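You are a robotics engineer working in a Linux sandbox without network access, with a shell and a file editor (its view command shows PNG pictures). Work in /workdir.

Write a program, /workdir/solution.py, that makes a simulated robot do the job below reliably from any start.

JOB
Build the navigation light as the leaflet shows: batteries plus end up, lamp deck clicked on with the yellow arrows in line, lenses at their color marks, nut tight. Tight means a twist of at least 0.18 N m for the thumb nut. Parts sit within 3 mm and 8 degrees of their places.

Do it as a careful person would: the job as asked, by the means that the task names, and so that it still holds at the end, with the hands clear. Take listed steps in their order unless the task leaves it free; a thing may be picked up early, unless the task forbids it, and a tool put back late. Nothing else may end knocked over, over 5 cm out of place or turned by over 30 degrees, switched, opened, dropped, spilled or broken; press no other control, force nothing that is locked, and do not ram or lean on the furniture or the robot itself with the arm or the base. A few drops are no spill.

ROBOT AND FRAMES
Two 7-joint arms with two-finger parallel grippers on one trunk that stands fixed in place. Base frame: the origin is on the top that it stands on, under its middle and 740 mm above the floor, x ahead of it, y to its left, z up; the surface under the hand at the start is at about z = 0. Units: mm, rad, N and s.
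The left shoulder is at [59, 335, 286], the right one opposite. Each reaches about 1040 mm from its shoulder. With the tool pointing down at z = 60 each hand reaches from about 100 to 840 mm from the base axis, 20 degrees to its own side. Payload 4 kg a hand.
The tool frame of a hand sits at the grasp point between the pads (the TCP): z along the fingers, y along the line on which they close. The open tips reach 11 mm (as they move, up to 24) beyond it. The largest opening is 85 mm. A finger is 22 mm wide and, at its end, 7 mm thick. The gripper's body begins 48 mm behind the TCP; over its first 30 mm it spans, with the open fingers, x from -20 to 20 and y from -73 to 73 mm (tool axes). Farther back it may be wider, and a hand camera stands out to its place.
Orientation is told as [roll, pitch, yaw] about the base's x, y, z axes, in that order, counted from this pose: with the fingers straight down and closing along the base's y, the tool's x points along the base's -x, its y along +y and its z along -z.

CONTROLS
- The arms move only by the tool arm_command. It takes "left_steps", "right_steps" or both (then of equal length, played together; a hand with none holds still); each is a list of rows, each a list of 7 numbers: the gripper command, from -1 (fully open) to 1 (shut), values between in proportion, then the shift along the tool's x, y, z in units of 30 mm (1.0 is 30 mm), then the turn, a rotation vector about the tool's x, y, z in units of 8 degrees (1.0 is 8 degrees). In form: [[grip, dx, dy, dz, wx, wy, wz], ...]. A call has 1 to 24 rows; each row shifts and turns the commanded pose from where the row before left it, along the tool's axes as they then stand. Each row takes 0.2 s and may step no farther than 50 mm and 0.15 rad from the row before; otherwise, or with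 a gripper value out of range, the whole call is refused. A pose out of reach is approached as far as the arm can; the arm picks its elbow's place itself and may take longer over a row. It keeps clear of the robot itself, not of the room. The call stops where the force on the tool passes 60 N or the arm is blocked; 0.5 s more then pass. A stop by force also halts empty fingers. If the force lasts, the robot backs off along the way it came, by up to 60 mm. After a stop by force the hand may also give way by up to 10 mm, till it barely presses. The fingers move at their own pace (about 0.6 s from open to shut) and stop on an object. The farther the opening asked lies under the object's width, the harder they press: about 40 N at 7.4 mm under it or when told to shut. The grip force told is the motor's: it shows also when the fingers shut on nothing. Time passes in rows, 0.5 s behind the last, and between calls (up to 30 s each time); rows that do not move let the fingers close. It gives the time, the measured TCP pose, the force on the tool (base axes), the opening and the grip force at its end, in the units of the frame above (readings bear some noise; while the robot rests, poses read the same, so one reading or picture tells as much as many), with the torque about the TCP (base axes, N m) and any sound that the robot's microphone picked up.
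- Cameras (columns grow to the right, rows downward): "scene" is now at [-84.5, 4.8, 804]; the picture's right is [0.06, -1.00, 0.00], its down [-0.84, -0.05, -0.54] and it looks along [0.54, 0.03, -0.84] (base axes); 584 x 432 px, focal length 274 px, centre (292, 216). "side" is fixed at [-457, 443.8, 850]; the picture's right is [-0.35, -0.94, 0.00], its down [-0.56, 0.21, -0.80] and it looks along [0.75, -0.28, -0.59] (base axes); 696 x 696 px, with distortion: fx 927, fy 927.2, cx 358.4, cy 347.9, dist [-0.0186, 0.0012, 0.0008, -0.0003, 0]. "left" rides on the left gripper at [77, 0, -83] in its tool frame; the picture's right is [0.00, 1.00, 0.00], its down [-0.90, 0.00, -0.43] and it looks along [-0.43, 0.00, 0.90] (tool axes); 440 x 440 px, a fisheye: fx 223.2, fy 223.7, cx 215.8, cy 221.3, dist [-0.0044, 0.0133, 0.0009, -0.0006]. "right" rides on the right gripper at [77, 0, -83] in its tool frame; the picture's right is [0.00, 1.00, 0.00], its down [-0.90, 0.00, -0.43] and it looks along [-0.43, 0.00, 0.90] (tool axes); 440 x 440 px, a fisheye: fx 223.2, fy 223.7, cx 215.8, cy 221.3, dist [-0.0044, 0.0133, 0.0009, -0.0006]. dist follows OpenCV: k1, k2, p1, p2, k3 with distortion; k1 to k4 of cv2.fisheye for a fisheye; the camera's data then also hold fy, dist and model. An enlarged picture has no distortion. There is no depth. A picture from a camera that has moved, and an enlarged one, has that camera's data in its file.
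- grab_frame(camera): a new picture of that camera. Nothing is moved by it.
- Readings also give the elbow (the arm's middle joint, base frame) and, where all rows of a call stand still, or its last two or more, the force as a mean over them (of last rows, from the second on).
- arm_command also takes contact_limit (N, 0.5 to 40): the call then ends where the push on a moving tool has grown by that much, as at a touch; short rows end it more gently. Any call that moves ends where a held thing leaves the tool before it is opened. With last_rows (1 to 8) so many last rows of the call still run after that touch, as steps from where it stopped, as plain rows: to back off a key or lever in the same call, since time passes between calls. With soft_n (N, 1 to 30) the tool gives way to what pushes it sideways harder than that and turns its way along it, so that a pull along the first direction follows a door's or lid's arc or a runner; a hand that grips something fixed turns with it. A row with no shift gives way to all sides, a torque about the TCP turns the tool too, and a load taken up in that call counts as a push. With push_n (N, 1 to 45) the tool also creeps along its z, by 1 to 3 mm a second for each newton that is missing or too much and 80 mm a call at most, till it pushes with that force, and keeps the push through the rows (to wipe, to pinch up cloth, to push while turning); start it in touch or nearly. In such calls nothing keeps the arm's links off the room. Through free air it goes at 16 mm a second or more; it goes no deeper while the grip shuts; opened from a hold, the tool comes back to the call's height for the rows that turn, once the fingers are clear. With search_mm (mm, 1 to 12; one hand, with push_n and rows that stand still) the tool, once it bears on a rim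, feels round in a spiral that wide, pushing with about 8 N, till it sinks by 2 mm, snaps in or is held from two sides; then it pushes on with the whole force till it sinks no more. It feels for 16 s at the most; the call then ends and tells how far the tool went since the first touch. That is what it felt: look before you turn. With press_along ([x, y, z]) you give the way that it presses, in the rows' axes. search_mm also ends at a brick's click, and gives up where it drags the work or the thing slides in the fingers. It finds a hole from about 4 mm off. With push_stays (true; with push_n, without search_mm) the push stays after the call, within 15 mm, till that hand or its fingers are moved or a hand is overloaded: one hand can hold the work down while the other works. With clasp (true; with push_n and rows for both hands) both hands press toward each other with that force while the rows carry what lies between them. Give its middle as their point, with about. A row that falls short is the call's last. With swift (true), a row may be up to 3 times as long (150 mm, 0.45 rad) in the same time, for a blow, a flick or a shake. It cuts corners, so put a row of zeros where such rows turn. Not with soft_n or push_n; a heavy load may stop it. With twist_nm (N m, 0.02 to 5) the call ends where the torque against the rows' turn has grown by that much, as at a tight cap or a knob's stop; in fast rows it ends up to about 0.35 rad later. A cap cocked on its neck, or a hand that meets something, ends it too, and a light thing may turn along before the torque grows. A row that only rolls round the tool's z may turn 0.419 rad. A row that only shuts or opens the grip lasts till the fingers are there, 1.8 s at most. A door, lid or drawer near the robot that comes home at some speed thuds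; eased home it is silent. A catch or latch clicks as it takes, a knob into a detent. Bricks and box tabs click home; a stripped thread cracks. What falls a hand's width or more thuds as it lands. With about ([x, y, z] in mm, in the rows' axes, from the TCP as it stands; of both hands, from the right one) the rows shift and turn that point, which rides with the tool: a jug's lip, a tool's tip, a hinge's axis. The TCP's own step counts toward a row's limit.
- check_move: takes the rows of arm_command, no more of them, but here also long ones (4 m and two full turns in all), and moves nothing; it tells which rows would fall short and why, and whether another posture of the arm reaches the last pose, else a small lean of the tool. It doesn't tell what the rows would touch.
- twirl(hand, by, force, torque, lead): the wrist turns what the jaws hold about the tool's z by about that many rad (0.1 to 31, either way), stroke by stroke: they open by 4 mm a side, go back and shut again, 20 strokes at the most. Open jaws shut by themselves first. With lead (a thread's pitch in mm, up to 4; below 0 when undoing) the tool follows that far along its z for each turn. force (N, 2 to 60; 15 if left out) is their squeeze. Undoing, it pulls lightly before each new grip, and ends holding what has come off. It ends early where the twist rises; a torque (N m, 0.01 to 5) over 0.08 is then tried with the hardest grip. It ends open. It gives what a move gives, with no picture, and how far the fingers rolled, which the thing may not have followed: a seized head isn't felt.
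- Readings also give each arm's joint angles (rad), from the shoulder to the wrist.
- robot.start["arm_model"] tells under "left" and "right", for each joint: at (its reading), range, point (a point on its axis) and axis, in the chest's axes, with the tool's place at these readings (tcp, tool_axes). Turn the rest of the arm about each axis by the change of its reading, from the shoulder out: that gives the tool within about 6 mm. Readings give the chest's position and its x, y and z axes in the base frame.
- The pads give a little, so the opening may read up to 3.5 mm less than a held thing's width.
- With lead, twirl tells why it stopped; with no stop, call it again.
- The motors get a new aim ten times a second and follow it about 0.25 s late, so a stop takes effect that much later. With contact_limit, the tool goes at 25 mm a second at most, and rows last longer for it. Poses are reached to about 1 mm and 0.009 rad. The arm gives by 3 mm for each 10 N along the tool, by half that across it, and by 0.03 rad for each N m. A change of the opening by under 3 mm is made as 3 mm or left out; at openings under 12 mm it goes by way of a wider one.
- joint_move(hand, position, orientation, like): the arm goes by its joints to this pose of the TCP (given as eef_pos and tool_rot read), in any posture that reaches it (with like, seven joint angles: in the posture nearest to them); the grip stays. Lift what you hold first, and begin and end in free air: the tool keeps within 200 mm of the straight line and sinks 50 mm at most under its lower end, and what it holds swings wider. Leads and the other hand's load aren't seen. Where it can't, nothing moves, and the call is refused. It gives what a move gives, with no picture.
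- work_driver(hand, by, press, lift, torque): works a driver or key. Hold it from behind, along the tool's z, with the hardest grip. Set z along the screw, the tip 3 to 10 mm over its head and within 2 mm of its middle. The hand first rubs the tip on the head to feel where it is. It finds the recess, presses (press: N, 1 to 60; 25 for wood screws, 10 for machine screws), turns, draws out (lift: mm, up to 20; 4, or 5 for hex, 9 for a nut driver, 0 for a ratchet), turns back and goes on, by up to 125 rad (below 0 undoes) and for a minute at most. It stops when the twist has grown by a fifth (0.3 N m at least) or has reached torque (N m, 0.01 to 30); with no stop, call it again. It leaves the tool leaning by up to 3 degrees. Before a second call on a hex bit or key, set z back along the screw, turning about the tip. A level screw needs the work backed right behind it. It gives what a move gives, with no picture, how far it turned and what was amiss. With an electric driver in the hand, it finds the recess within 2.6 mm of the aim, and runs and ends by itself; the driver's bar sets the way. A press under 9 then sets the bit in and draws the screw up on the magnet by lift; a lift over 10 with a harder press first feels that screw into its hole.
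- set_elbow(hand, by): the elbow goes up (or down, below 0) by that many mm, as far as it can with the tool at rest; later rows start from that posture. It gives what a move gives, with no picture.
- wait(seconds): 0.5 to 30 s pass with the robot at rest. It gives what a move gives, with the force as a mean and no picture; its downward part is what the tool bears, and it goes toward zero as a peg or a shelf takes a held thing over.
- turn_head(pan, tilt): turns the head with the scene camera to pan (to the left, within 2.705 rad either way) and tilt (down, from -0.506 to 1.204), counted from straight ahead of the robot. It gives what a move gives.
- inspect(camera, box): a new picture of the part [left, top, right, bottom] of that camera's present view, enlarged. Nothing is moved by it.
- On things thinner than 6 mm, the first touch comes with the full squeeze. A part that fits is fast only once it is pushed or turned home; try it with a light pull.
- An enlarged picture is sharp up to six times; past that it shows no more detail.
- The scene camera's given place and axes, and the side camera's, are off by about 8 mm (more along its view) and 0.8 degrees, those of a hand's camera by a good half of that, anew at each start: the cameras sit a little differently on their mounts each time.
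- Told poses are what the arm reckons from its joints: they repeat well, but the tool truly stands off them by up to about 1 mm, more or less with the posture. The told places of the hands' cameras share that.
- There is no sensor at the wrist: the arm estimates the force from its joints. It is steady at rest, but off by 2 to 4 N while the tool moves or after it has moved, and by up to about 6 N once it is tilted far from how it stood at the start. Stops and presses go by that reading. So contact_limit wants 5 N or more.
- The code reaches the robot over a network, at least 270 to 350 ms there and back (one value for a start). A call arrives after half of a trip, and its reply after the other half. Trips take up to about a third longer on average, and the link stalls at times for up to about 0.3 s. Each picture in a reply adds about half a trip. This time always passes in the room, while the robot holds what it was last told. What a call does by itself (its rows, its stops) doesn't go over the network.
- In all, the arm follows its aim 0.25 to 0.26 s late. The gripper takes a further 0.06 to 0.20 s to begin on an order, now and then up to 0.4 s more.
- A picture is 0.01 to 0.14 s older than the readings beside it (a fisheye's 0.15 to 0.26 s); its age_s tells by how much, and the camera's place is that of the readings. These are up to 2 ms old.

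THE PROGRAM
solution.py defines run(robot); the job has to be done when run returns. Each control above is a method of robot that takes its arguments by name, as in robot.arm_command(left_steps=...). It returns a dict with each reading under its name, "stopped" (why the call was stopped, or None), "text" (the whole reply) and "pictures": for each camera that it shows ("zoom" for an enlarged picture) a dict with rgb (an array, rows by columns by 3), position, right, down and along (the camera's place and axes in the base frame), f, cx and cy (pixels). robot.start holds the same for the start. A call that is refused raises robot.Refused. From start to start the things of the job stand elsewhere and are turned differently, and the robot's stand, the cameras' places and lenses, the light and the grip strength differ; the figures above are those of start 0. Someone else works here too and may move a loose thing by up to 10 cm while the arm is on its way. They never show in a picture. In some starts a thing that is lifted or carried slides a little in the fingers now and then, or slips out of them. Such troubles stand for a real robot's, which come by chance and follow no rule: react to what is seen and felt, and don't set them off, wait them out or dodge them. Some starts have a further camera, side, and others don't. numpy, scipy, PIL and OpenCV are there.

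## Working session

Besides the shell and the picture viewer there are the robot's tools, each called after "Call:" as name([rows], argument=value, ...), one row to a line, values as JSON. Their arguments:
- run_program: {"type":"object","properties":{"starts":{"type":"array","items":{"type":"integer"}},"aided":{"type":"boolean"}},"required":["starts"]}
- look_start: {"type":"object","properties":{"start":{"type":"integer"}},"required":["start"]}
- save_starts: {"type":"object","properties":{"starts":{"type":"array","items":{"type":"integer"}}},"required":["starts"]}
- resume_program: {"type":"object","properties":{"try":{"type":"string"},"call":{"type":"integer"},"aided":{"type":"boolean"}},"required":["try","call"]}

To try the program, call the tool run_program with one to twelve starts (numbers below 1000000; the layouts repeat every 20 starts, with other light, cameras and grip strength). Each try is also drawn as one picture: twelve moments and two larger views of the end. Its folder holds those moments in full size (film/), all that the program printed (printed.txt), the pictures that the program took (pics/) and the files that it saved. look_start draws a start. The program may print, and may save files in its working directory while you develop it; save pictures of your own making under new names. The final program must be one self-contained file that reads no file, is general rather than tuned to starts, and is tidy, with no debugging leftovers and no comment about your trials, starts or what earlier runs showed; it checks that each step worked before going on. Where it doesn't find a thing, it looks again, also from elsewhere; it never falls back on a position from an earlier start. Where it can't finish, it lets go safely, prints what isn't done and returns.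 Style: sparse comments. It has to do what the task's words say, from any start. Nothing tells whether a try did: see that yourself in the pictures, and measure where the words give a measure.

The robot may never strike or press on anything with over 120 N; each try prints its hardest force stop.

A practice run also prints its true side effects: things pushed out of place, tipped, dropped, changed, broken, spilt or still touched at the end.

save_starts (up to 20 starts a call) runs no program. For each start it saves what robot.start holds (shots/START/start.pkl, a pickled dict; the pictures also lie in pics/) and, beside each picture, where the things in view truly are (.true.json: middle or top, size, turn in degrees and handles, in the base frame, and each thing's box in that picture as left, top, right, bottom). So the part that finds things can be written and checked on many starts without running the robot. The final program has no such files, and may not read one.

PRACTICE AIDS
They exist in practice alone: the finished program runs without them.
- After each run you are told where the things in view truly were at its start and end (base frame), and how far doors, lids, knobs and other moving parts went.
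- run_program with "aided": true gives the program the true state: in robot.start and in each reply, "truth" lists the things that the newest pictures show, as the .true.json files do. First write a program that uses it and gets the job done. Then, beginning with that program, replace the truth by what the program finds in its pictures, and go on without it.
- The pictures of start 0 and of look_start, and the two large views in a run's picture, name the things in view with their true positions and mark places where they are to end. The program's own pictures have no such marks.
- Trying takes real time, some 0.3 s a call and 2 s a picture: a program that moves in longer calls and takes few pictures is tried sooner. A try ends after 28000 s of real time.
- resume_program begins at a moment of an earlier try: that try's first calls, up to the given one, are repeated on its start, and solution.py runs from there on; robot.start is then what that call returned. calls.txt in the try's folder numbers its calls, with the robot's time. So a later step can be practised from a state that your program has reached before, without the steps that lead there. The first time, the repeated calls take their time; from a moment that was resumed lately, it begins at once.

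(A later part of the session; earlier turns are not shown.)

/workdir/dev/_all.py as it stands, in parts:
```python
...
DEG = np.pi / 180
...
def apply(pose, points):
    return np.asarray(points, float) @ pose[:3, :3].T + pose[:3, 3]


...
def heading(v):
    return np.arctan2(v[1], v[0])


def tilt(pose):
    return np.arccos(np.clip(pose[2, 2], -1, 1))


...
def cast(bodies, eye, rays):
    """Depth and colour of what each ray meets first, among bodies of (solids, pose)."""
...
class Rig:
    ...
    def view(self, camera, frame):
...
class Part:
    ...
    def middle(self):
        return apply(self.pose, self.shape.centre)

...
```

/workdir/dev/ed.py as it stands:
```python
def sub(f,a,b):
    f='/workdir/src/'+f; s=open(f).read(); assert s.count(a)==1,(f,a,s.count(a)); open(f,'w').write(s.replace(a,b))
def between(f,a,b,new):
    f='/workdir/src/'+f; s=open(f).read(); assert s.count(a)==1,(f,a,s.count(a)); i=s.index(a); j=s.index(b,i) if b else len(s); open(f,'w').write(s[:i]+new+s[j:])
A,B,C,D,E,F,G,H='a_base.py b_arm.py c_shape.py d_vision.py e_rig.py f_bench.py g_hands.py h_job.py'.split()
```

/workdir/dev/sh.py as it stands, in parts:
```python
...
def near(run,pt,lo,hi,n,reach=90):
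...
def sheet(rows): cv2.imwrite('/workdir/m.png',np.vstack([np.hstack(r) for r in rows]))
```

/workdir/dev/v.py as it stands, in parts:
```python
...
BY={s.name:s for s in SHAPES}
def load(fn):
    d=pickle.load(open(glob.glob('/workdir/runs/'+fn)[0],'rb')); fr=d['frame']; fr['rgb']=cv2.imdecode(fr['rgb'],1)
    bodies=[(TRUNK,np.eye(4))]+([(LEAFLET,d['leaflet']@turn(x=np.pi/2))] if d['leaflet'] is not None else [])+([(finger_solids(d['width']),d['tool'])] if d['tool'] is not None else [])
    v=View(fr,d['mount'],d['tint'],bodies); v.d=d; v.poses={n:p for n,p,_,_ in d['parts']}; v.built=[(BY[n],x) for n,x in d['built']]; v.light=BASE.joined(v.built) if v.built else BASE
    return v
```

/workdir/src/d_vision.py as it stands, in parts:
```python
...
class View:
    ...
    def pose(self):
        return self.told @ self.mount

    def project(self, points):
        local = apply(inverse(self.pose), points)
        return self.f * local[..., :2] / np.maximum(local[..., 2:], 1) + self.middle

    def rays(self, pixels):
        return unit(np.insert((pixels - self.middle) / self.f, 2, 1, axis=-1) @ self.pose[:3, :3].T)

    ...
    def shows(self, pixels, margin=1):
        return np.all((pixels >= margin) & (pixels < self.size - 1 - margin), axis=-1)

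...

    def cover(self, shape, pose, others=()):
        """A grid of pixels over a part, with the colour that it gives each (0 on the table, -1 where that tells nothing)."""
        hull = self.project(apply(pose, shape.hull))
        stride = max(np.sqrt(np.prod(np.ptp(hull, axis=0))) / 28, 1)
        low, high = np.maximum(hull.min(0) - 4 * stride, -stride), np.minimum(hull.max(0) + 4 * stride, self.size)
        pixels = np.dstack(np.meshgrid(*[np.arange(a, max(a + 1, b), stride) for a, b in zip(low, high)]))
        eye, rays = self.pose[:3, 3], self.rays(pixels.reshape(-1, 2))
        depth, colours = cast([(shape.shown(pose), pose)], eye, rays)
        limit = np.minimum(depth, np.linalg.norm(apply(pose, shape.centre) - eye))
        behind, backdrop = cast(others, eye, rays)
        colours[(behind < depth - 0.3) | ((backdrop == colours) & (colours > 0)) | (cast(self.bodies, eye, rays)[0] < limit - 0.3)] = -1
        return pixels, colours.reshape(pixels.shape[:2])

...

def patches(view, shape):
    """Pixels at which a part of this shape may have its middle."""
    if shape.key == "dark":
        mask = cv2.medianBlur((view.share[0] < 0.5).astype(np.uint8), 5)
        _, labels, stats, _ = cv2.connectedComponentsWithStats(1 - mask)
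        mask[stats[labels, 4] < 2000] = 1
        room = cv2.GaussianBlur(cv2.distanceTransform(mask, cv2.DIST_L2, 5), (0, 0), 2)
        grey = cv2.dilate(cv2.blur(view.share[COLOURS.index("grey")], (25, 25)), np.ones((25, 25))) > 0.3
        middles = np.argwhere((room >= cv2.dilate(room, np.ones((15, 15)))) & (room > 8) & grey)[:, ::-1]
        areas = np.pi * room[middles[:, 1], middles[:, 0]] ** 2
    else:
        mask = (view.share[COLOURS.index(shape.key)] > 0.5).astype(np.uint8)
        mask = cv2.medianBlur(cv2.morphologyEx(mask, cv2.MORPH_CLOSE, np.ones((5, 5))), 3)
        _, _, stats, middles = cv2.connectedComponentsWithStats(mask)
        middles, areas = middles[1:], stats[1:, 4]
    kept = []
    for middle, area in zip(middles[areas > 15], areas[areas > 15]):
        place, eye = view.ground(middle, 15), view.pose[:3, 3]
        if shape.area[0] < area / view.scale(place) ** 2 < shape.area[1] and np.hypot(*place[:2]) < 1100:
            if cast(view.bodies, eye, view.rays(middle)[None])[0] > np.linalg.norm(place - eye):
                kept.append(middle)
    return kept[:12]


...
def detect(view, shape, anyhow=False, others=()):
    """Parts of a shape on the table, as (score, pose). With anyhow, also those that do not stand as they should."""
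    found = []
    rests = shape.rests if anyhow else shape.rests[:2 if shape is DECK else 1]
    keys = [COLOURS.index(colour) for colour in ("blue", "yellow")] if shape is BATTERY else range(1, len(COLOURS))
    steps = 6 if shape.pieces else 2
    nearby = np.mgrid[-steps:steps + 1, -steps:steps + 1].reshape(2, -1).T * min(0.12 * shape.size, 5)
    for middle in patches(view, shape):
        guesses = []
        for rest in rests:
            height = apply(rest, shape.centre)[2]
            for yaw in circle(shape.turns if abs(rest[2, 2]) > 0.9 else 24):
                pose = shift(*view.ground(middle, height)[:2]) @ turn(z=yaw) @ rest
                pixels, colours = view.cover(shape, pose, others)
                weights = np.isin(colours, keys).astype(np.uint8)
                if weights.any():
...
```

Call:
run_program(starts=[123,125,126,127,114,128,130,131])

```text
start 123: the program ran to its end; ended at 1184 s after 534 calls; force stops 0; side effects: none; picture: runs/047_start123/film.png
truly, at the start (base frame, mm): light base middle [147.0, 126.0, 22.0], turned 9.0 degrees; battery middle [235.0, 95.0, 25.0], turned -178.0 degrees; battery middle [257.0, 195.0, 25.0], turned 89.0 degrees; battery middle [226.0, 261.0, 25.0], turned 170.0 degrees; battery middle [233.0, 145.0, 25.0], turned -115.0 degrees; seal ring middle [197.0, 399.0, 4.0], turned -7.0 degrees; lamp ring middle [59.0, -144.0, 10.0], turned -42.0 degrees; lens segment middle [356.0, 47.0, 18.0], turned -166.0 degrees; lens segment middle [307.0, 2.0, 18.0], turned -159.0 degrees; lens segment middle [479.0, 305.0, 18.0], turned -46.0 degrees; lid middle [267.0, -257.0, 8.0], turned 149.0 degrees; lamp deck middle [169.0, -98.0, 32.0], turned 5.0 degrees; thumb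 nut middle [353.0, -110.0, 8.0], turned 14.0 degrees; navigation light leaflet middle [567.0, 7.0, 133.0], turned -89.0 degrees; cell block middle [320.0, 218.0, 9.0], turned -90.0 degrees
truly, at the end (base frame, mm): light base middle [150.0, 122.0, 22.0], turned -8.0 degrees; battery middle [157.0, 112.0, 43.0], turned 169.0 degrees; battery middle [141.0, 134.0, 43.0], turned 76.0 degrees; battery middle [161.0, 131.0, 43.0], turned 86.0 degrees; battery middle [139.0, 115.0, 43.0], turned -135.0 degrees; seal ring middle [149.0, 122.0, 28.0], turned -43.0 degrees; lamp ring middle [150.0, 122.0, 90.0], turned -20.0 degrees; lens segment middle [134.0, 137.0, 92.0], turned 138.0 degrees; lens segment middle [169.0, 132.0, 92.0], turned 26.0 degrees; lens segment middle [147.0, 104.0, 92.0], turned -99.0 degrees; lid middle [150.0, 123.0, 116.0], turned 169.0 degrees; lamp deck middle [150.0, 122.0, 84.0], turned -8.0 degrees; thumb nut middle [150.0, 122.0, 131.0], turned -52.0 degrees
Setback: the battery slipped (test).
Setback: the green lens slipped (test).
Setback: the lid slipped (test).

start 125: the program ran to its end; ended at 1299 s after 552 calls; force stops 0; side effects: none; picture: runs/047_start125/film.png
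truly, at the start (base frame, mm): light base middle [211.0, -100.0, 22.0], turned 93.0 degrees; battery middle [205.0, 169.0, 25.0], turned 127.0 degrees; battery middle [276.0, 223.0, 25.0], turned -7.0 degrees; battery middle [118.0, 120.0, 25.0], turned -132.0 degrees; battery middle [330.0, -3.0, 25.0], turned -17.0 degrees; seal ring middle [54.0, -154.0, 4.0], turned 176.0 degrees; lamp ring middle [312.0, -381.0, 10.0], turned 69.0 degrees; lens segment middle [110.0, 50.0, 18.0], turned -61.0 degrees; lens segment middle [307.0, -159.0, 18.0], turned 64.0 degrees; lens segment middle [193.0, 2.0, 18.0], turned 85.0 degrees; lid middle [203.0, -370.0, 8.0], turned 157.0 degrees; lamp deck middle [182.0, -206.0, 32.0], turned 164.0 degrees; thumb nut middle [225.0, -491.0, 8.0], turned -144.0 degrees; navigation light leaflet middle [470.0, -178.0, 133.0], turned -88.0 degrees; cell block middle [270.0, 68.0, 9.0], turned -90.0 degrees
truly, at the end (base frame, mm): light base middle [211.0, -99.0, 22.0], turned 93.0 degrees; battery middle [220.0, -108.0, 43.0], turned 105.0 degrees; battery middle [201.0, -109.0, 43.0], turned -119.0 degrees; battery middle [220.0, -89.0, 43.0], turned 149.0 degrees; battery middle [200.0, -90.0, 43.0], turned -39.0 degrees; seal ring middle [211.0, -99.0, 28.0], turned -179.0 degrees; lamp ring middle [211.0, -99.0, 90.0], turned -169.0 degrees; lens segment middle [109.0, 52.0, 18.0], turned -63.0 degrees; lens segment middle [307.0, -159.0, 18.0], turned 64.0 degrees; lens segment middle [64.0, 15.0, 8.0], turned 88.0 degrees; lid middle [203.0, -370.0, 8.0], turned 157.0 degrees; lamp deck middle [211.0, -99.0, 84.0], turned 92.0 degrees; thumb nut middle [225.0, -491.0, 8.0], turned -144.0 degrees
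Setback: the battery slipped (test).
Setback: the fingers met something over the battery.
Setback: the battery slipped (test).
Setback: the lamp deck slipped (test).
Setback: the white lens is nowhere to be seen.
Setback: the white lens is nowhere to be seen.
Not built in: white lens, green lens, red lens, lid, thumb nut. Why: the white lens is nowhere to be seen.

start 126: the program ran to its end; ended at 877 s after 400 calls; force stops 0; side effects: none; picture: runs/047_start126/film.png
truly, at the start (base frame, mm): light base middle [337.0, -116.0, 22.0], turned 80.0 degrees; battery middle [492.0, -126.0, 25.0], turned -110.0 degrees; battery middle [492.0, 173.0, 25.0], turned -9.0 degrees; battery middle [315.0, 155.0, 25.0], turned -99.0 degrees; battery middle [318.0, -237.0, 25.0], turned -126.0 degrees; seal ring middle [243.0, 76.0, 4.0], turned 8.0 degrees; lamp ring middle [141.0, -248.0, 10.0], turned -175.0 degrees; lens segment middle [227.0, 243.0, 18.0], turned 62.0 degrees; lens segment middle [465.0, 38.0, 18.0], turned -80.0 degrees; lens segment middle [96.0, 249.0, 18.0], turned -54.0 degrees; lid middle [415.0, -348.0, 8.0], turned -177.0 degrees; lamp deck middle [144.0, -160.0, 32.0], turned 158.0 degrees; thumb nut middle [232.0, -382.0, 8.0], turned 70.0 degrees; cell block middle [370.0, 118.0, 9.0], turned -90.0 degrees; navigation light leaflet middle [625.0, -91.0, 133.0], turned -89.0 degrees
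truly, at the end (base frame, mm): light base middle [338.0, -116.0, 22.0], turned 80.0 degrees; battery middle [346.0, -128.0, 43.0], turned -45.0 degrees; battery middle [326.0, -123.0, 43.0], turned -15.0 degrees; battery middle [349.0, -108.0, 43.0], turned -4.0 degrees; battery middle [330.0, -105.0, 43.0], turned 21.0 degrees; seal ring middle [338.0, -116.0, 28.0], turned 1.0 degrees; lamp ring middle [141.0, -248.0, 10.0], turned -175.0 degrees; lens segment middle [227.0, 243.0, 18.0], turned 62.0 degrees; lens segment middle [465.0, 38.0, 18.0], turned -80.0 degrees; lens segment middle [96.0, 249.0, 18.0], turned -54.0 degrees; lid middle [415.0, -348.0, 8.0], turned -177.0 degrees; lamp deck middle [338.0, -116.0, 85.0], turned 77.0 degrees; thumb nut middle [232.0, -382.0, 8.0], turned 70.0 degrees
Setback: the battery slipped (test).
Setback: the lamp deck slipped (test).
Setback: the lamp deck is nowhere to be seen.
Setback: the lamp deck is nowhere to be seen.
Not built in: lamp deck, lamp ring, white lens, green lens, red lens, lid, thumb nut. Why: the lamp deck is nowhere to be seen.

start 127: the program ran to its end; ended at 1434 s after 622 calls; force stops 0; side effects: none; picture: runs/047_start127/film.png
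truly, at the start (base frame, mm): light base middle [317.0, 42.0, 22.0], turned 87.0 degrees; battery middle [364.0, 434.0, 25.0], turned -17.0 degrees; battery middle [434.0, 20.0, 25.0], turned 26.0 degrees; battery middle [483.0, 344.0, 25.0], turned 12.0 degrees; battery middle [194.0, 89.0, 25.0], turned 107.0 degrees; seal ring middle [222.0, 216.0, 4.0], turned -58.0 degrees; lamp ring middle [276.0, -334.0, 10.0], turned 146.0 degrees; lens segment middle [221.0, 29.0, 18.0], turned 52.0 degrees; lens segment middle [455.0, 134.0, 18.0], turned 59.0 degrees; lens segment middle [93.0, 110.0, 18.0], turned 160.0 degrees; lid middle [297.0, -88.0, 8.0], turned 33.0 degrees; lamp deck middle [147.0, -67.0, 32.0], turned -45.0 degrees; thumb nut middle [374.0, -196.0, 8.0], turned -86.0 degrees; navigation light leaflet middle [601.0, 26.0, 133.0], turned -90.0 degrees; cell block middle [370.0, 218.0, 9.0], turned -90.0 degrees
truly, at the end (base frame, mm): light base middle [323.0, 49.0, 22.0], turned 73.0 degrees; battery middle [336.0, 56.0, 43.0], turned -169.0 degrees; battery middle [317.0, 60.0, 43.0], turned -160.0 degrees; battery middle [310.0, 42.0, 43.0], turned 170.0 degrees; battery middle [329.0, 36.0, 43.0], turned 106.0 degrees; seal ring middle [324.0, 49.0, 28.0], turned -79.0 degrees; lamp ring middle [323.0, 49.0, 90.0], turned -152.0 degrees; lens segment middle [307.0, 35.0, 92.0], turned -142.0 degrees; lens segment middle [317.0, 69.0, 92.0], turned 107.0 degrees; lens segment middle [342.0, 43.0, 92.0], turned -19.0 degrees; lid middle [323.0, 49.0, 116.0], turned 71.0 degrees; lamp deck middle [323.0, 49.0, 84.0], turned 73.0 degrees; thumb nut middle [323.0, 49.0, 131.0], turned -12.0 degrees
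Setback: the battery slipped (test).
Setback: the battery slipped (test).
Setback: the seal ring slipped (test).
Setback: the white lens slipped (test).
Setback: the red lens slipped (test).
Setback: the thumb nut slipped (test).

start 114: the program ran to its end; ended at 1139 s after 524 calls; force stops 0; side effects: none; picture: runs/047_start114/film.png
truly, at the start (base frame, mm): light base middle [216.0, 106.0, 22.0], turned 6.0 degrees; battery middle [419.0, 378.0, 25.0], turned 84.0 degrees; battery middle [165.0, 8.0, 25.0], turned -118.0 degrees; battery middle [296.0, 82.0, 25.0], turned -90.0 degrees; battery middle [190.0, 272.0, 25.0], turned 87.0 degrees; seal ring middle [128.0, 238.0, 4.0], turned -171.0 degrees; lamp ring middle [463.0, -104.0, 10.0], turned -176.0 degrees; lens segment middle [196.0, 498.0, 18.0], turned 161.0 degrees; lens segment middle [291.0, 385.0, 18.0], turned 136.0 degrees; lens segment middle [388.0, 175.0, 18.0], turned -23.0 degrees; lid middle [47.0, -133.0, 8.0], turned 171.0 degrees; lamp deck middle [323.0, -44.0, 32.0], turned 102.0 degrees; thumb nut middle [206.0, -135.0, 8.0], turned 127.0 degrees; navigation light leaflet middle [551.0, 140.0, 133.0], turned -93.0 degrees; cell block middle [320.0, 268.0, 9.0], turned -90.0 degrees
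truly, at the end (base frame, mm): light base middle [216.0, 106.0, 22.0], turned 6.0 degrees; battery middle [227.0, 97.0, 43.0], turned 24.0 degrees; battery middle [207.0, 96.0, 43.0], turned -167.0 degrees; battery middle [205.0, 115.0, 43.0], turned -102.0 degrees; battery middle [224.0, 117.0, 43.0], turned 138.0 degrees; seal ring middle [216.0, 107.0, 28.0], turned -174.0 degrees; lamp ring middle [441.0, 123.0, 9.0], turned -93.0 degrees; lens segment middle [196.0, 498.0, 18.0], turned 161.0 degrees; lens segment middle [291.0, 385.0, 18.0], turned 136.0 degrees; lens segment middle [388.0, 175.0, 18.0], turned -23.0 degrees; lid middle [47.0, -133.0, 8.0], turned 171.0 degrees; lamp deck middle [216.0, 106.0, 84.0], turned 6.0 degrees; thumb nut middle [206.0, -135.0, 8.0], turned 127.0 degrees
Setback: the battery slipped out of the hand.
Setback: the battery slipped out of the hand.
Setback: the fingers met something over the battery.
Setback: the battery slipped (test).
Setback: the fingers missed the battery.
Setback: the lamp ring slipped (test).
Setback: the lamp ring is nowhere to be seen.
Setback: the lamp ring is nowhere to be seen.
Not built in: lamp ring, white lens, green lens, red lens, lid, thumb nut. Why: the lamp ring is nowhere to be seen.

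start 128: the program ran to its end; ended at 1287 s after 575 calls; force stops 0; side effects: none; picture: runs/047_start128/film.png
truly, at the start (base frame, mm): light base middle [340.0, -183.0, 22.0], turned 167.0 degrees; battery middle [458.0, -71.0, 25.0], turned -92.0 degrees; battery middle [311.0, 160.0, 25.0], turned 106.0 degrees; battery middle [374.0, -80.0, 25.0], turned 18.0 degrees; battery middle [249.0, -11.0, 25.0], turned -105.0 degrees; seal ring middle [186.0, 234.0, 4.0], turned -7.0 degrees; lamp ring middle [430.0, -237.0, 10.0], turned -178.0 degrees; lens segment middle [212.0, -67.0, 18.0], turned 85.0 degrees; lens segment middle [147.0, -8.0, 18.0], turned -107.0 degrees; lens segment middle [292.0, 69.0, 18.0], turned 14.0 degrees; lid middle [433.0, -309.0, 8.0], turned -89.0 degrees; lamp deck middle [184.0, -185.0, 32.0], turned 164.0 degrees; thumb nut middle [307.0, -368.0, 8.0], turned 140.0 degrees; cell block middle [370.0, 68.0, 9.0], turned -90.0 degrees; navigation light leaflet middle [624.0, -24.0, 133.0], turned -91.0 degrees
truly, at the end (base frame, mm): light base middle [339.0, -185.0, 22.0], turned 171.0 degrees; battery middle [348.0, -197.0, 43.0], turned -124.0 degrees; battery middle [329.0, -193.0, 43.0], turned 83.0 degrees; battery middle [332.0, -174.0, 43.0], turned 64.0 degrees; battery middle [351.0, -177.0, 43.0], turned 12.0 degrees; seal ring middle [340.0, -185.0, 28.0], turned -90.0 degrees; lamp ring middle [340.0, -186.0, 90.0], turned 145.0 degrees; lens segment middle [355.0, -199.0, 92.0], turned -43.0 degrees; lens segment middle [320.0, -194.0, 92.0], turned -155.0 degrees; lens segment middle [342.0, -166.0, 92.0], turned 83.0 degrees; lid middle [340.0, -185.0, 116.0], turned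 -69.0 degrees; lamp deck middle [339.0, -185.0, 84.0], turned 172.0 degrees; thumb nut middle [339.0, -185.0, 131.0], turned -35.0 degrees
Setback: the battery slipped out of the hand.
Setback: the battery slipped (test).
Setback: the lamp deck slipped out of the hand.
Setback: the lamp ring slipped (test).
Setback: the red lens slipped (test).
Setback: the fingers missed the thumb nut.
Setback: the thumb nut slipped (test).

start 130: the program ran to its end; ended at 1379 s after 650 calls; force stops 0; side effects: none; picture: runs/047_start130/film.png
truly, at the start (base frame, mm): light base middle [264.0, -151.0, 22.0], turned -68.0 degrees; battery middle [407.0, 444.0, 25.0], turned 7.0 degrees; battery middle [299.0, 286.0, 25.0], turned -149.0 degrees; battery middle [385.0, -11.0, 25.0], turned -89.0 degrees; battery middle [435.0, 97.0, 25.0], turned -23.0 degrees; seal ring middle [224.0, 286.0, 4.0], turned 152.0 degrees; lamp ring middle [323.0, 196.0, 10.0], turned -115.0 degrees; lens segment middle [370.0, 135.0, 18.0], turned 51.0 degrees; lens segment middle [479.0, 191.0, 18.0], turned -164.0 degrees; lens segment middle [334.0, 446.0, 18.0], turned 131.0 degrees; lid middle [488.0, 17.0, 8.0], turned -29.0 degrees; lamp deck middle [251.0, 29.0, 32.0], turned -96.0 degrees; thumb nut middle [393.0, 27.0, 8.0], turned 98.0 degrees; cell block middle [420.0, 268.0, 9.0], turned -90.0 degrees; navigation light leaflet middle [661.0, 63.0, 133.0], turned -88.0 degrees
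truly, at the end (base frame, mm): light base middle [261.0, -152.0, 22.0], turned -81.0 degrees; battery middle [253.0, -164.0, 43.0], turned -60.0 degrees; battery middle [249.0, -144.0, 43.0], turned -166.0 degrees; battery middle [272.0, -160.0, 43.0], turned -30.0 degrees; battery middle [270.0, -141.0, 43.0], turned -22.0 degrees; seal ring middle [261.0, -151.0, 28.0], turned 145.0 degrees; lamp ring middle [261.0, -152.0, 90.0], turned -108.0 degrees; lens segment middle [270.0, -133.0, 92.0], turned 63.0 degrees; lens segment middle [275.0, -168.0, 92.0], turned -49.0 degrees; lens segment middle [242.0, -154.0, 92.0], turned -174.0 degrees; lid middle [261.0, -152.0, 116.0], turned -102.0 degrees; lamp deck middle [261.0, -152.0, 84.0], turned -82.0 degrees; thumb nut middle [261.0, -152.0, 131.0], turned -44.0 degrees
Setback: the battery slipped (test).
Setback: the battery slipped (test).
Setback: the battery slipped (test).
Setback: the lamp deck slipped (test).
Setback: the green lens slipped (test).

start 131: the program ran to its end; ended at 1579 s after 711 calls; force stops 0; side effects: none; picture: runs/047_start131/film.png
truly, at the start (base frame, mm): light base middle [332.0, -7.0, 22.0], turned -63.0 degrees; battery middle [234.0, 137.0, 25.0], turned -172.0 degrees; battery middle [229.0, 12.0, 25.0], turned 112.0 degrees; battery middle [188.0, 181.0, 25.0], turned -49.0 degrees; battery middle [336.0, -109.0, 25.0], turned 163.0 degrees; seal ring middle [486.0, 329.0, 4.0], turned 65.0 degrees; lamp ring middle [401.0, -103.0, 10.0], turned -21.0 degrees; lens segment middle [407.0, 249.0, 18.0], turned 45.0 degrees; lens segment middle [144.0, -24.0, 18.0], turned -109.0 degrees; lens segment middle [160.0, 306.0, 18.0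], turned 108.0 degrees; lid middle [260.0, -135.0, 8.0], turned 47.0 degrees; lamp deck middle [123.0, -134.0, 32.0], turned -37.0 degrees; thumb nut middle [253.0, -293.0, 8.0], turned 160.0 degrees; cell block middle [320.0, 168.0, 9.0], turned -90.0 degrees; navigation light leaflet middle [553.0, 18.0, 133.0], turned -87.0 degrees
truly, at the end (base frame, mm): light base middle [333.0, -7.0, 22.0], turned -60.0 degrees; battery middle [346.0, -11.0, 43.0], turned -118.0 degrees; battery middle [336.0, 6.0, 43.0], turned 106.0 degrees; battery middle [319.0, -3.0, 43.0], turned -69.0 degrees; battery middle [328.0, -20.0, 43.0], turned 157.0 degrees; seal ring middle [332.0, -7.0, 28.0], turned -6.0 degrees; lamp ring middle [333.0, -7.0, 90.0], turned -69.0 degrees; lens segment middle [334.0, 14.0, 92.0], turned 86.0 degrees; lens segment middle [352.0, -17.0, 92.0], turned -28.0 degrees; lens segment middle [315.0, -17.0, 92.0], turned -150.0 degrees; lid middle [332.0, -7.0, 116.0], turned 30.0 degrees; lamp deck middle [333.0, -7.0, 84.0], turned -60.0 degrees; thumb nut middle [333.0, -7.0, 131.0], turned 132.0 degrees
Setback: the battery slipped (test).
Setback: the battery slipped (test).
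Setback: the seal ring slipped (test).
Setback: the lamp deck slipped (test).
Setback: the lamp ring slipped (test).
Setback: the red lens slipped out of the hand.
Setback: the lid slipped (test).
Setback: the thumb nut slipped (test).
```

```bash
cd /workdir; ls runs | tail -9; grep -v "^  #" runs/047_start126/log.txt | grep -A22 "DROP lamp deck" | cut -c1-170; echo ------; grep -v "^  #" runs/047_start114/log.txt | grep -A14 "DROP lamp ring" | cut -c1-170; grep leaflet runs/047_start114/log.txt; echo ------; grep -v "^  #" runs/047_start125/log.txt | grep -E "white|DROP|SETB|search" | cut -c1-170
```

```text
046_start151
047_start114
047_start123
047_start125
047_start126
047_start127
047_start128
047_start130
047_start131
DROP lamp deck [ 334.08 -116.74  141.5 ] 3.6252278324785645
SETBACK the lamp deck slipped (test)
search lamp deck [ 334.08 -116.74  141.5 ]
   seen green lens 0.97 (453.5 56.7 -0.0|y-81.4 t0.0) was (453.4 56.7 -0.0|y-81.4 t0.0)
   seen red lens 0.92 (218.7 214.2 -0.0|y63.4 t0.0) was (218.6 214.3 -0.0|y63.7 t0.0)
   seen thumb nut 0.87 (234.4 -373.5 -0.0|y-0.0 t0.0) was (234.6 -373.3 -0.0|y-0.0 t0.0)
   seen white lens 0.86 (89.6 255.6 -0.0|y-52.5 t0.0) was (89.5 255.6 -0.0|y-52.3 t0.0)
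   seen cell block 0.76 (367.5 114.8 -0.0|y-89.9 t0.0) was (367.4 114.7 -0.0|y-89.7 t0.0)
   seen lid 0.74 (412.3 -339.7 -0.0|y-0.0 t0.0) was (412.4 -339.8 -0.0|y0.0 t0.0)
   seen lamp ring 0.68 (145.9 -244.1 -0.0|y-0.0 t0.0) was (146.1 -244.2 -0.0|y-0.0 t0.0)
   measure base 0.28 (338.2 -117.0 -0.0|y169.8 t0.0) was (337.7 -117.0 -0.0|y169.9 t0.0) 
   measure base 0.29 (338.1 -116.8 -0.0|y166.6 t0.0) was (337.7 -117.0 -0.0|y169.9 t0.0) 
   measure base 0.28 (337.8 -116.5 -0.0|y-179.5 t0.0) was (337.7 -117.0 -0.0|y169.9 t0.0) 
   locate lamp deck 0.87 (337.3 -117.2 33.4|y166.7 t0.6) was None
SETBACK the lamp deck is nowhere to be seen
search lamp deck [ 334.08 -116.74  141.5 ]
   seen green lens 0.96 (453.4 56.7 -0.0|y-81.4 t0.0) was (453.5 56.7 -0.0|y-81.4 t0.0)
   seen red lens 0.91 (218.8 214.2 -0.0|y63.7 t0.0) was (218.7 214.2 -0.0|y63.4 t0.0)
   seen thumb nut 0.86 (234.2 -373.5 -0.0|y-0.0 t0.0) was (234.4 -373.5 -0.0|y-0.0 t0.0)
   seen white lens 0.86 (89.6 255.6 -0.0|y-52.5 t0.0) was (89.6 255.6 -0.0|y-52.5 t0.0)
   seen cell block 0.76 (367.5 114.7 -0.0|y-89.9 t0.0) was (367.5 114.8 -0.0|y-89.9 t0.0)
   seen lid 0.74 (412.4 -339.7 -0.0|y-0.0 t0.0) was (412.3 -339.7 -0.0|y-0.0 t0.0)
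   seen lamp ring 0.69 (145.9 -243.8 -0.0|y-0.0 t0.0) was (145.9 -244.1 -0.0|y-0.0 t0.0)
------
DROP lamp ring [229.01 120.28 168.4 ] 19.425545740155112
SETBACK the lamp ring slipped (test)
search lamp ring [229.01 120.28 168.4 ]
   seen lid 0.95 (44.9 -130.9 -0.0|y0.0 t0.0) was (44.9 -130.9 -0.0|y0.0 t0.0)
   seen thumb nut 0.94 (204.6 -134.8 -0.0|y-0.0 t0.0) was (204.6 -134.8 -0.0|y-0.0 t0.0)
   seen base 0.90 (217.3 107.0 0.0|y95.5 t0.0) was (215.4 106.4 -0.0|y96.4 t0.0)
   seen cell block 0.90 (324.8 264.2 0.0|y90.6 t0.0) was (323.9 268.5 0.0|y89.2 t0.0)
   seen white lens 0.76 (372.7 181.8 0.0|y-24.0 t0.0) was (372.7 181.8 0.0|y-23.9 t0.0)
   seen green lens 0.69 (311.7 371.4 -0.0|y135.0 t0.0) was (311.6 371.4 -0.0|y134.9 t0.0)
   measure base 0.82 (217.1 107.1 -0.0|y96.1 t0.0) was (217.3 107.0 0.0|y95.5 t0.0) 
   measure base 0.85 (217.2 107.2 -0.0|y98.4 t0.0) was (217.1 107.1 -0.0|y96.1 t0.0) 
   measure base 0.89 (217.2 107.6 -0.0|y96.2 t0.0) was (217.2 107.2 -0.0|y98.4 t0.0) 
   locate lamp ring 0.43 (232.9 72.7 22.1|y151.8 t130.4) was None
SETBACK the lamp ring is nowhere to be seen
search lamp ring [229.01 120.28 168.4 ]
leaflet (450.3 150.4 0.0|y176.1 t0.0)
------
   seen white lens 0.88 (185.8 -19.9 -0.0|y84.5 t0.0) was None
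DROP battery [219.43 -59.46 114.98] 40.680736882004524
SETBACK the battery slipped (test)
search battery [219.43 -59.46 114.98]
SETBACK the fingers met something over the battery
DROP battery [190.95 -71.   114.41] 34.40809510017562
SETBACK the battery slipped (test)
search battery [190.95 -71.   114.41]
DROP lamp deck [203.5   -2.77 142.6 ] 96.33668556900372
SETBACK the lamp deck slipped (test)
search lamp deck [203.5   -2.77 142.6 ]
pick white lens right True cost 0.41 tool (194.9 7.3 50.3|y-5.5 t0.0) goal (210.9 -99.0 74.6|y2.0 t0.0)
   measure white lens 0.00 (192.7 -17.2 -0.0|y84.2 t0.0) was (192.5 -17.4 -0.0|y84.5 t0.0) 
search white lens [194.34   1.8   17.9 ]
   locate white lens 0.33 (224.2 -81.0 2.7|y50.4 t17.6) was None
   locate white lens 0.23 (274.2 -77.4 68.6|y-151.6 t157.4) was None
SETBACK the white lens is nowhere to be seen
search white lens [194.34   1.8   17.9 ]
   locate white lens 0.30 (224.0 -80.1 20.7|y13.0 t159.8) was None
   locate white lens 0.22 (280.6 -71.6 55.0|y-172.7 t126.4) was None
SETBACK the white lens is nowhere to be seen
GAVE UP the white lens is nowhere to be seen
```

```bash
cd /workdir/dev; cat sh.py; grep -h heard ../runs/047_start126/log.txt | sed 's/.*heard/heard/' | cut -c1-120 | sort | uniq -c; grep -h heard ../runs/04[2-7]*/log.txt | grep -o "heard[^|]*" | sed 's/[0-9.]\+/N/g' | sort | uniq -c | sort -rn | head; grep -n "^STATE\|DROP lamp ring" ../runs/047_start114/log.txt | tail -3; grep -n "^STATE" ../runs/047_start125/log.txt | tail -1;  grep "^STATE" ../runs/047_start126/log.txt | tail -1
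```

```text
# sh.py RUN x y z [from] : views that show a point
from v import *
import os
def near(run,pt,lo,hi,n,reach=90):
    out=[]
    for f in sorted(glob.glob(f'/workdir/runs/{run}/v*.pkl'),key=lambda f:int(os.path.basename(f)[1:].split('_')[0])):
        k=int(os.path.basename(f)[1:].split('_')[0])
        if not lo<=k<=hi: continue
        d=pickle.load(open(f,'rb')); fr=d['frame']; T=camera_pose(fr)@d['mount']; l=apply(inverse(T),pt)
        if l[2]<10: continue
        u=fr['f']*l[:2]/l[2]+(fr['cx'],fr['cy']); im=cv2.imdecode(fr['rgb'],1)[...,::-1]
        if not(15<u[0]<im.shape[1]-15 and 15<u[1]<im.shape[0]-15): continue
        s=320/(2*reach*fr['f']/l[2]); im=cv2.warpAffine(im,np.array([[s,0,160-s*u[0]],[0,s,160-s*u[1]]]),(320,320),flags=cv2.INTER_CUBIC)
        cv2.putText(im,f'{run[-3:]}:{k}',(5,20),0,.7,(0,255,255),2); out.append(im)
        if len(out)==n: break
    return out+[np.zeros((320,320,3),'u1')]*(n-len(out))
def sheet(rows): cv2.imwrite('/workdir/m.png',np.vstack([np.hstack(r) for r in rows]))
     51 heard: thud
     38 heard: snap
     37 heard: snap']
      3 heard: thud 
      1 heard: thud, thud
      1 heard: pop 
364:STATE 320 5
415:STATE 361 6
430:DROP lamp ring [229.01 120.28 168.4 ] 19.425545740155112
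438:STATE 376 7
STATE 224 5
```

```bash
cd /workdir/dev; python - <<'X'
from sh import *
sheet([near('047_start114',(441,123,9),374,520,4),near('047_start125',(64,15,8),378,520,4)])
X
```

```text
(no output)
```

View /workdir/m.png

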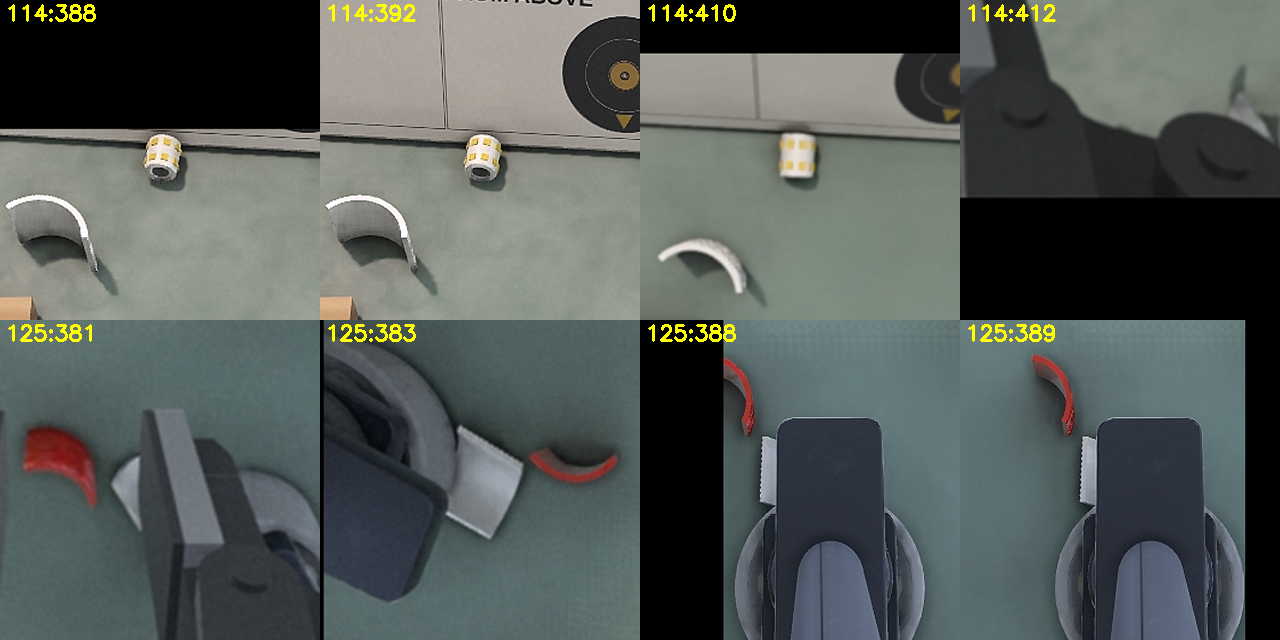

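```bash
cd /workdir/dev; python - <<'X'
from ed import *
sub(D,'''    def cover(self, shape, pose, others=()):
''','''    def open_table(self):
        """A mask of the pixels that are well clear of the robot and the leaflet."""
        pixels = np.dstack(np.meshgrid(*[np.arange(2, side, 4) for side in self.size]))
        clear = np.isinf(cast(self.bodies, self.pose[:3, 3], self.rays(pixels.reshape(-1, 2)))[0]).reshape(pixels.shape[:2])
        return cv2.resize(cv2.erode(clear.astype(np.uint8), np.ones((3, 3))), self.size.tolist())

    def cover(self, shape, pose, others=()):
''')
sub(D,'''def patches(view, shape):
    """Pixels at which a part of this shape may have its middle."""
''','''def patches(view, shape, anyhow):
    """Pixels at which a part of this shape may have its middle. With anyhow, a pale one may touch the leaflet or the robot."""
''')
sub(D,'''        _, _, stats, middles = cv2.connectedComponentsWithStats(mask)
        middles, areas = middles[1:], stats[1:, 4]
''','''        _, labels, stats, middles = cv2.connectedComponentsWithStats(mask)
        middles, areas = middles[1:], stats[1:, 4]
        if anyhow and shape.key in ("white", "led"):
            clear = view.open_table()
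            rest = np.isin(labels, labels[clear == 0]) * mask * clear
            _, _, stats, more = cv2.connectedComponentsWithStats(cv2.morphologyEx(rest, cv2.MORPH_OPEN, np.ones((9, 9))))
            middles, areas = np.vstack([middles, more[1:]]), np.r_[areas, stats[1:, 4]]
''')
sub(D,'for middle in patches(view, shape):','for middle in patches(view, shape, anyhow):')
X
cat > q8.py <<'X'
from v import *
import os
def P4(T): return 'None' if T is None else '(%.1f %.1f %.1f|y%.1f t%.1f)'%(*T[:3,3],heading(T[:3,0])/DEG,tilt(T)/DEG)
import warnings; warnings.simplefilter('ignore')
for run,name,pt,lo,hi in (('047_start114','lamp ring',(441,123,9),374,450),('047_start125','white lens',(64,15,8),378,460),('045_start126','white lens',None,None,None)):
    if pt is None:
        L=open(f'/workdir/runs/{run}/log.txt').read().split('DROP white lens')[0]; import re; lo=int(re.findall(r'  #(\d+)',L)[-1]); hi=lo+85
    for f in sorted(glob.glob(f'/workdir/runs/{run}/v*.pkl')):
        k=int(os.path.basename(f)[1:].split('_')[0])
        if not lo<=k<=hi: continue
        v=load(run+'/'+os.path.basename(f)); t=time.time(); fo=detect(v,BY[name],True)
        vis=pt is not None and v.shows(v.project(np.array(pt,float)),15)
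        if fo or vis: print(run,os.path.basename(f),'VIS' if vis else '',[(round(float(s),2),np.round(apply(p,BY[name].centre)).tolist(),round(tilt(p)/DEG)) for s,p in fo],f'{time.time()-t:.1f}s')
X
python q8.py
```

```text
047_start114 v382_scene.pkl  [(0.36, [74.0, -543.0, 9.0], 90), (0.37, [23.0, -373.0, 9.0], 90), (0.43, [19.0, -303.0, 9.0], 90)] 0.4s
047_start114 v383_scene.pkl  [(0.42, [204.0, -136.0, 9.0], 90)] 0.2s
047_start114 v387_scene.pkl  [(0.43, [205.0, -136.0, 9.0], 90)] 0.1s
047_start114 v388_scene.pkl VIS [(0.41, [439.0, 124.0, 9.0], 90)] 0.1s
047_start114 v392_scene.pkl VIS [(0.45, [439.0, 122.0, 9.0], 90)] 0.1s
047_start114 v408_left.pkl  [(0.36, [391.0, 172.0, 10.0], 0)] 0.2s
047_start114 v410_left.pkl VIS [(0.59, [442.0, 125.0, 9.0], 90)] 0.2s
047_start114 v412_left.pkl VIS [(0.34, [204.0, -135.0, 9.0], 90)] 0.2s
047_start114 v419_left.pkl VIS [(0.55, [442.0, 124.0, 9.0], 90)] 0.1s
047_start114 v449_right.pkl VIS [] 0.1s
047_start125 v381_right.pkl VIS [] 0.4s
047_start125 v383_right.pkl VIS [(0.67, [65.0, 12.0, 8.0], 90)] 0.8s
047_start125 v388_scene.pkl VIS [(0.35, [72.0, -296.0, 8.0], 90)] 0.5s
047_start125 v389_scene.pkl VIS [(0.39, [68.0, 296.0, 8.0], 90)] 0.3s
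047_start125 v390_scene.pkl  [(0.35, [72.0, 296.0, 8.0], 90), (0.61, [33.0, 313.0, 8.0], 90)] 0.3s
047_start125 v391_scene.pkl  [(0.39, [181.0, -437.0, 8.0], 90)] 0.4s
047_start125 v392_scene.pkl  [(0.3, [214.0, -58.0, 18.0], 0)] 0.3s
047_start125 v407_right.pkl VIS [(0.34, [60.0, 5.0, 8.0], 90), (0.38, [65.0, 13.0, 8.0], 90)] 1.0s
047_start125 v416_right.pkl VIS [] 0.4s
047_start125 v419_right.pkl VIS [(0.53, [56.0, 19.0, 8.0], 90)] 0.4s
047_start125 v443_right.pkl  [(0.43, [396.0, -370.0, 8.0], 90), (0.31, [396.0, -359.0, 8.0], 90)] 0.4s
047_start125 v446_left.pkl  [(0.5, [-6.0, 354.0, 18.0], 0)] 0.2s
047_start125 v448_left.pkl VIS [] 0.4s
047_start125 v450_left.pkl VIS [(0.59, [66.0, 14.0, 8.0], 90)] 0.7s
045_start126 v497_right.pkl  [(0.31, [382.0, -171.0, 18.0], 0)] 0.8s
045_start126 v499_right.pkl  [(0.81, [508.0, -68.0, 8.0], 90)] 0.6s
045_start126 v504_scene.pkl  [(0.39, [82.0, -302.0, 8.0], 90)] 0.1s
045_start126 v505_scene.pkl  [(0.41, [76.0, 295.0, 8.0], 90)] 0.3s
045_start126 v506_scene.pkl  [(0.38, [39.0, 300.0, 8.0], 90)] 0.1s
045_start126 v508_scene.pkl  [(0.33, [337.0, -76.0, 18.0], 0)] 0.5s
045_start126 v512_scene.pkl  [(0.61, [512.0, -66.0, 8.0], 90)] 0.4s
045_start126 v523_left.pkl  [(0.31, [376.0, -123.0, 18.0], 0), (0.34, [330.0, -50.0, 18.0], 0)] 0.7s
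045_start126 v524_left.pkl  [(0.32, [376.0, -123.0, 18.0], 0)] 0.5s
045_start126 v536_right.pkl  [(0.31, [463.0, -625.0, 18.0], 0)] 0.8s
045_start126 v543_right.pkl  [(0.65, [508.0, -64.0, 8.0], 90)] 0.6s
045_start126 v548_left.pkl  [(0.51, [-3.0, 361.0, 8.0], 90)] 0.2s
045_start126 v555_left.pkl  [(0.42, [-146.0, -352.0, 18.0], 0), (0.37, [-48.0, -346.0, 18.0], 0), (0.34, [-58.0, -352.0, 18.0], 0)] 0.8s
045_start126 v570_right.pkl  [(0.32, [502.0, -62.0, 8.0], 90)] 0.7s
045_start126 v572_right.pkl  [(0.83, [507.0, -68.0, 8.0], 90)] 0.2s
045_start126 v577_scene.pkl  [(0.43, [81.0, -301.0, 8.0], 90)] 0.1s
045_start126 v578_scene.pkl  [(0.41, [82.0, 297.0, 8.0], 90)] 0.3s
045_start126 v579_scene.pkl  [(0.56, [39.0, 307.0, 8.0], 90)] 0.1s
```

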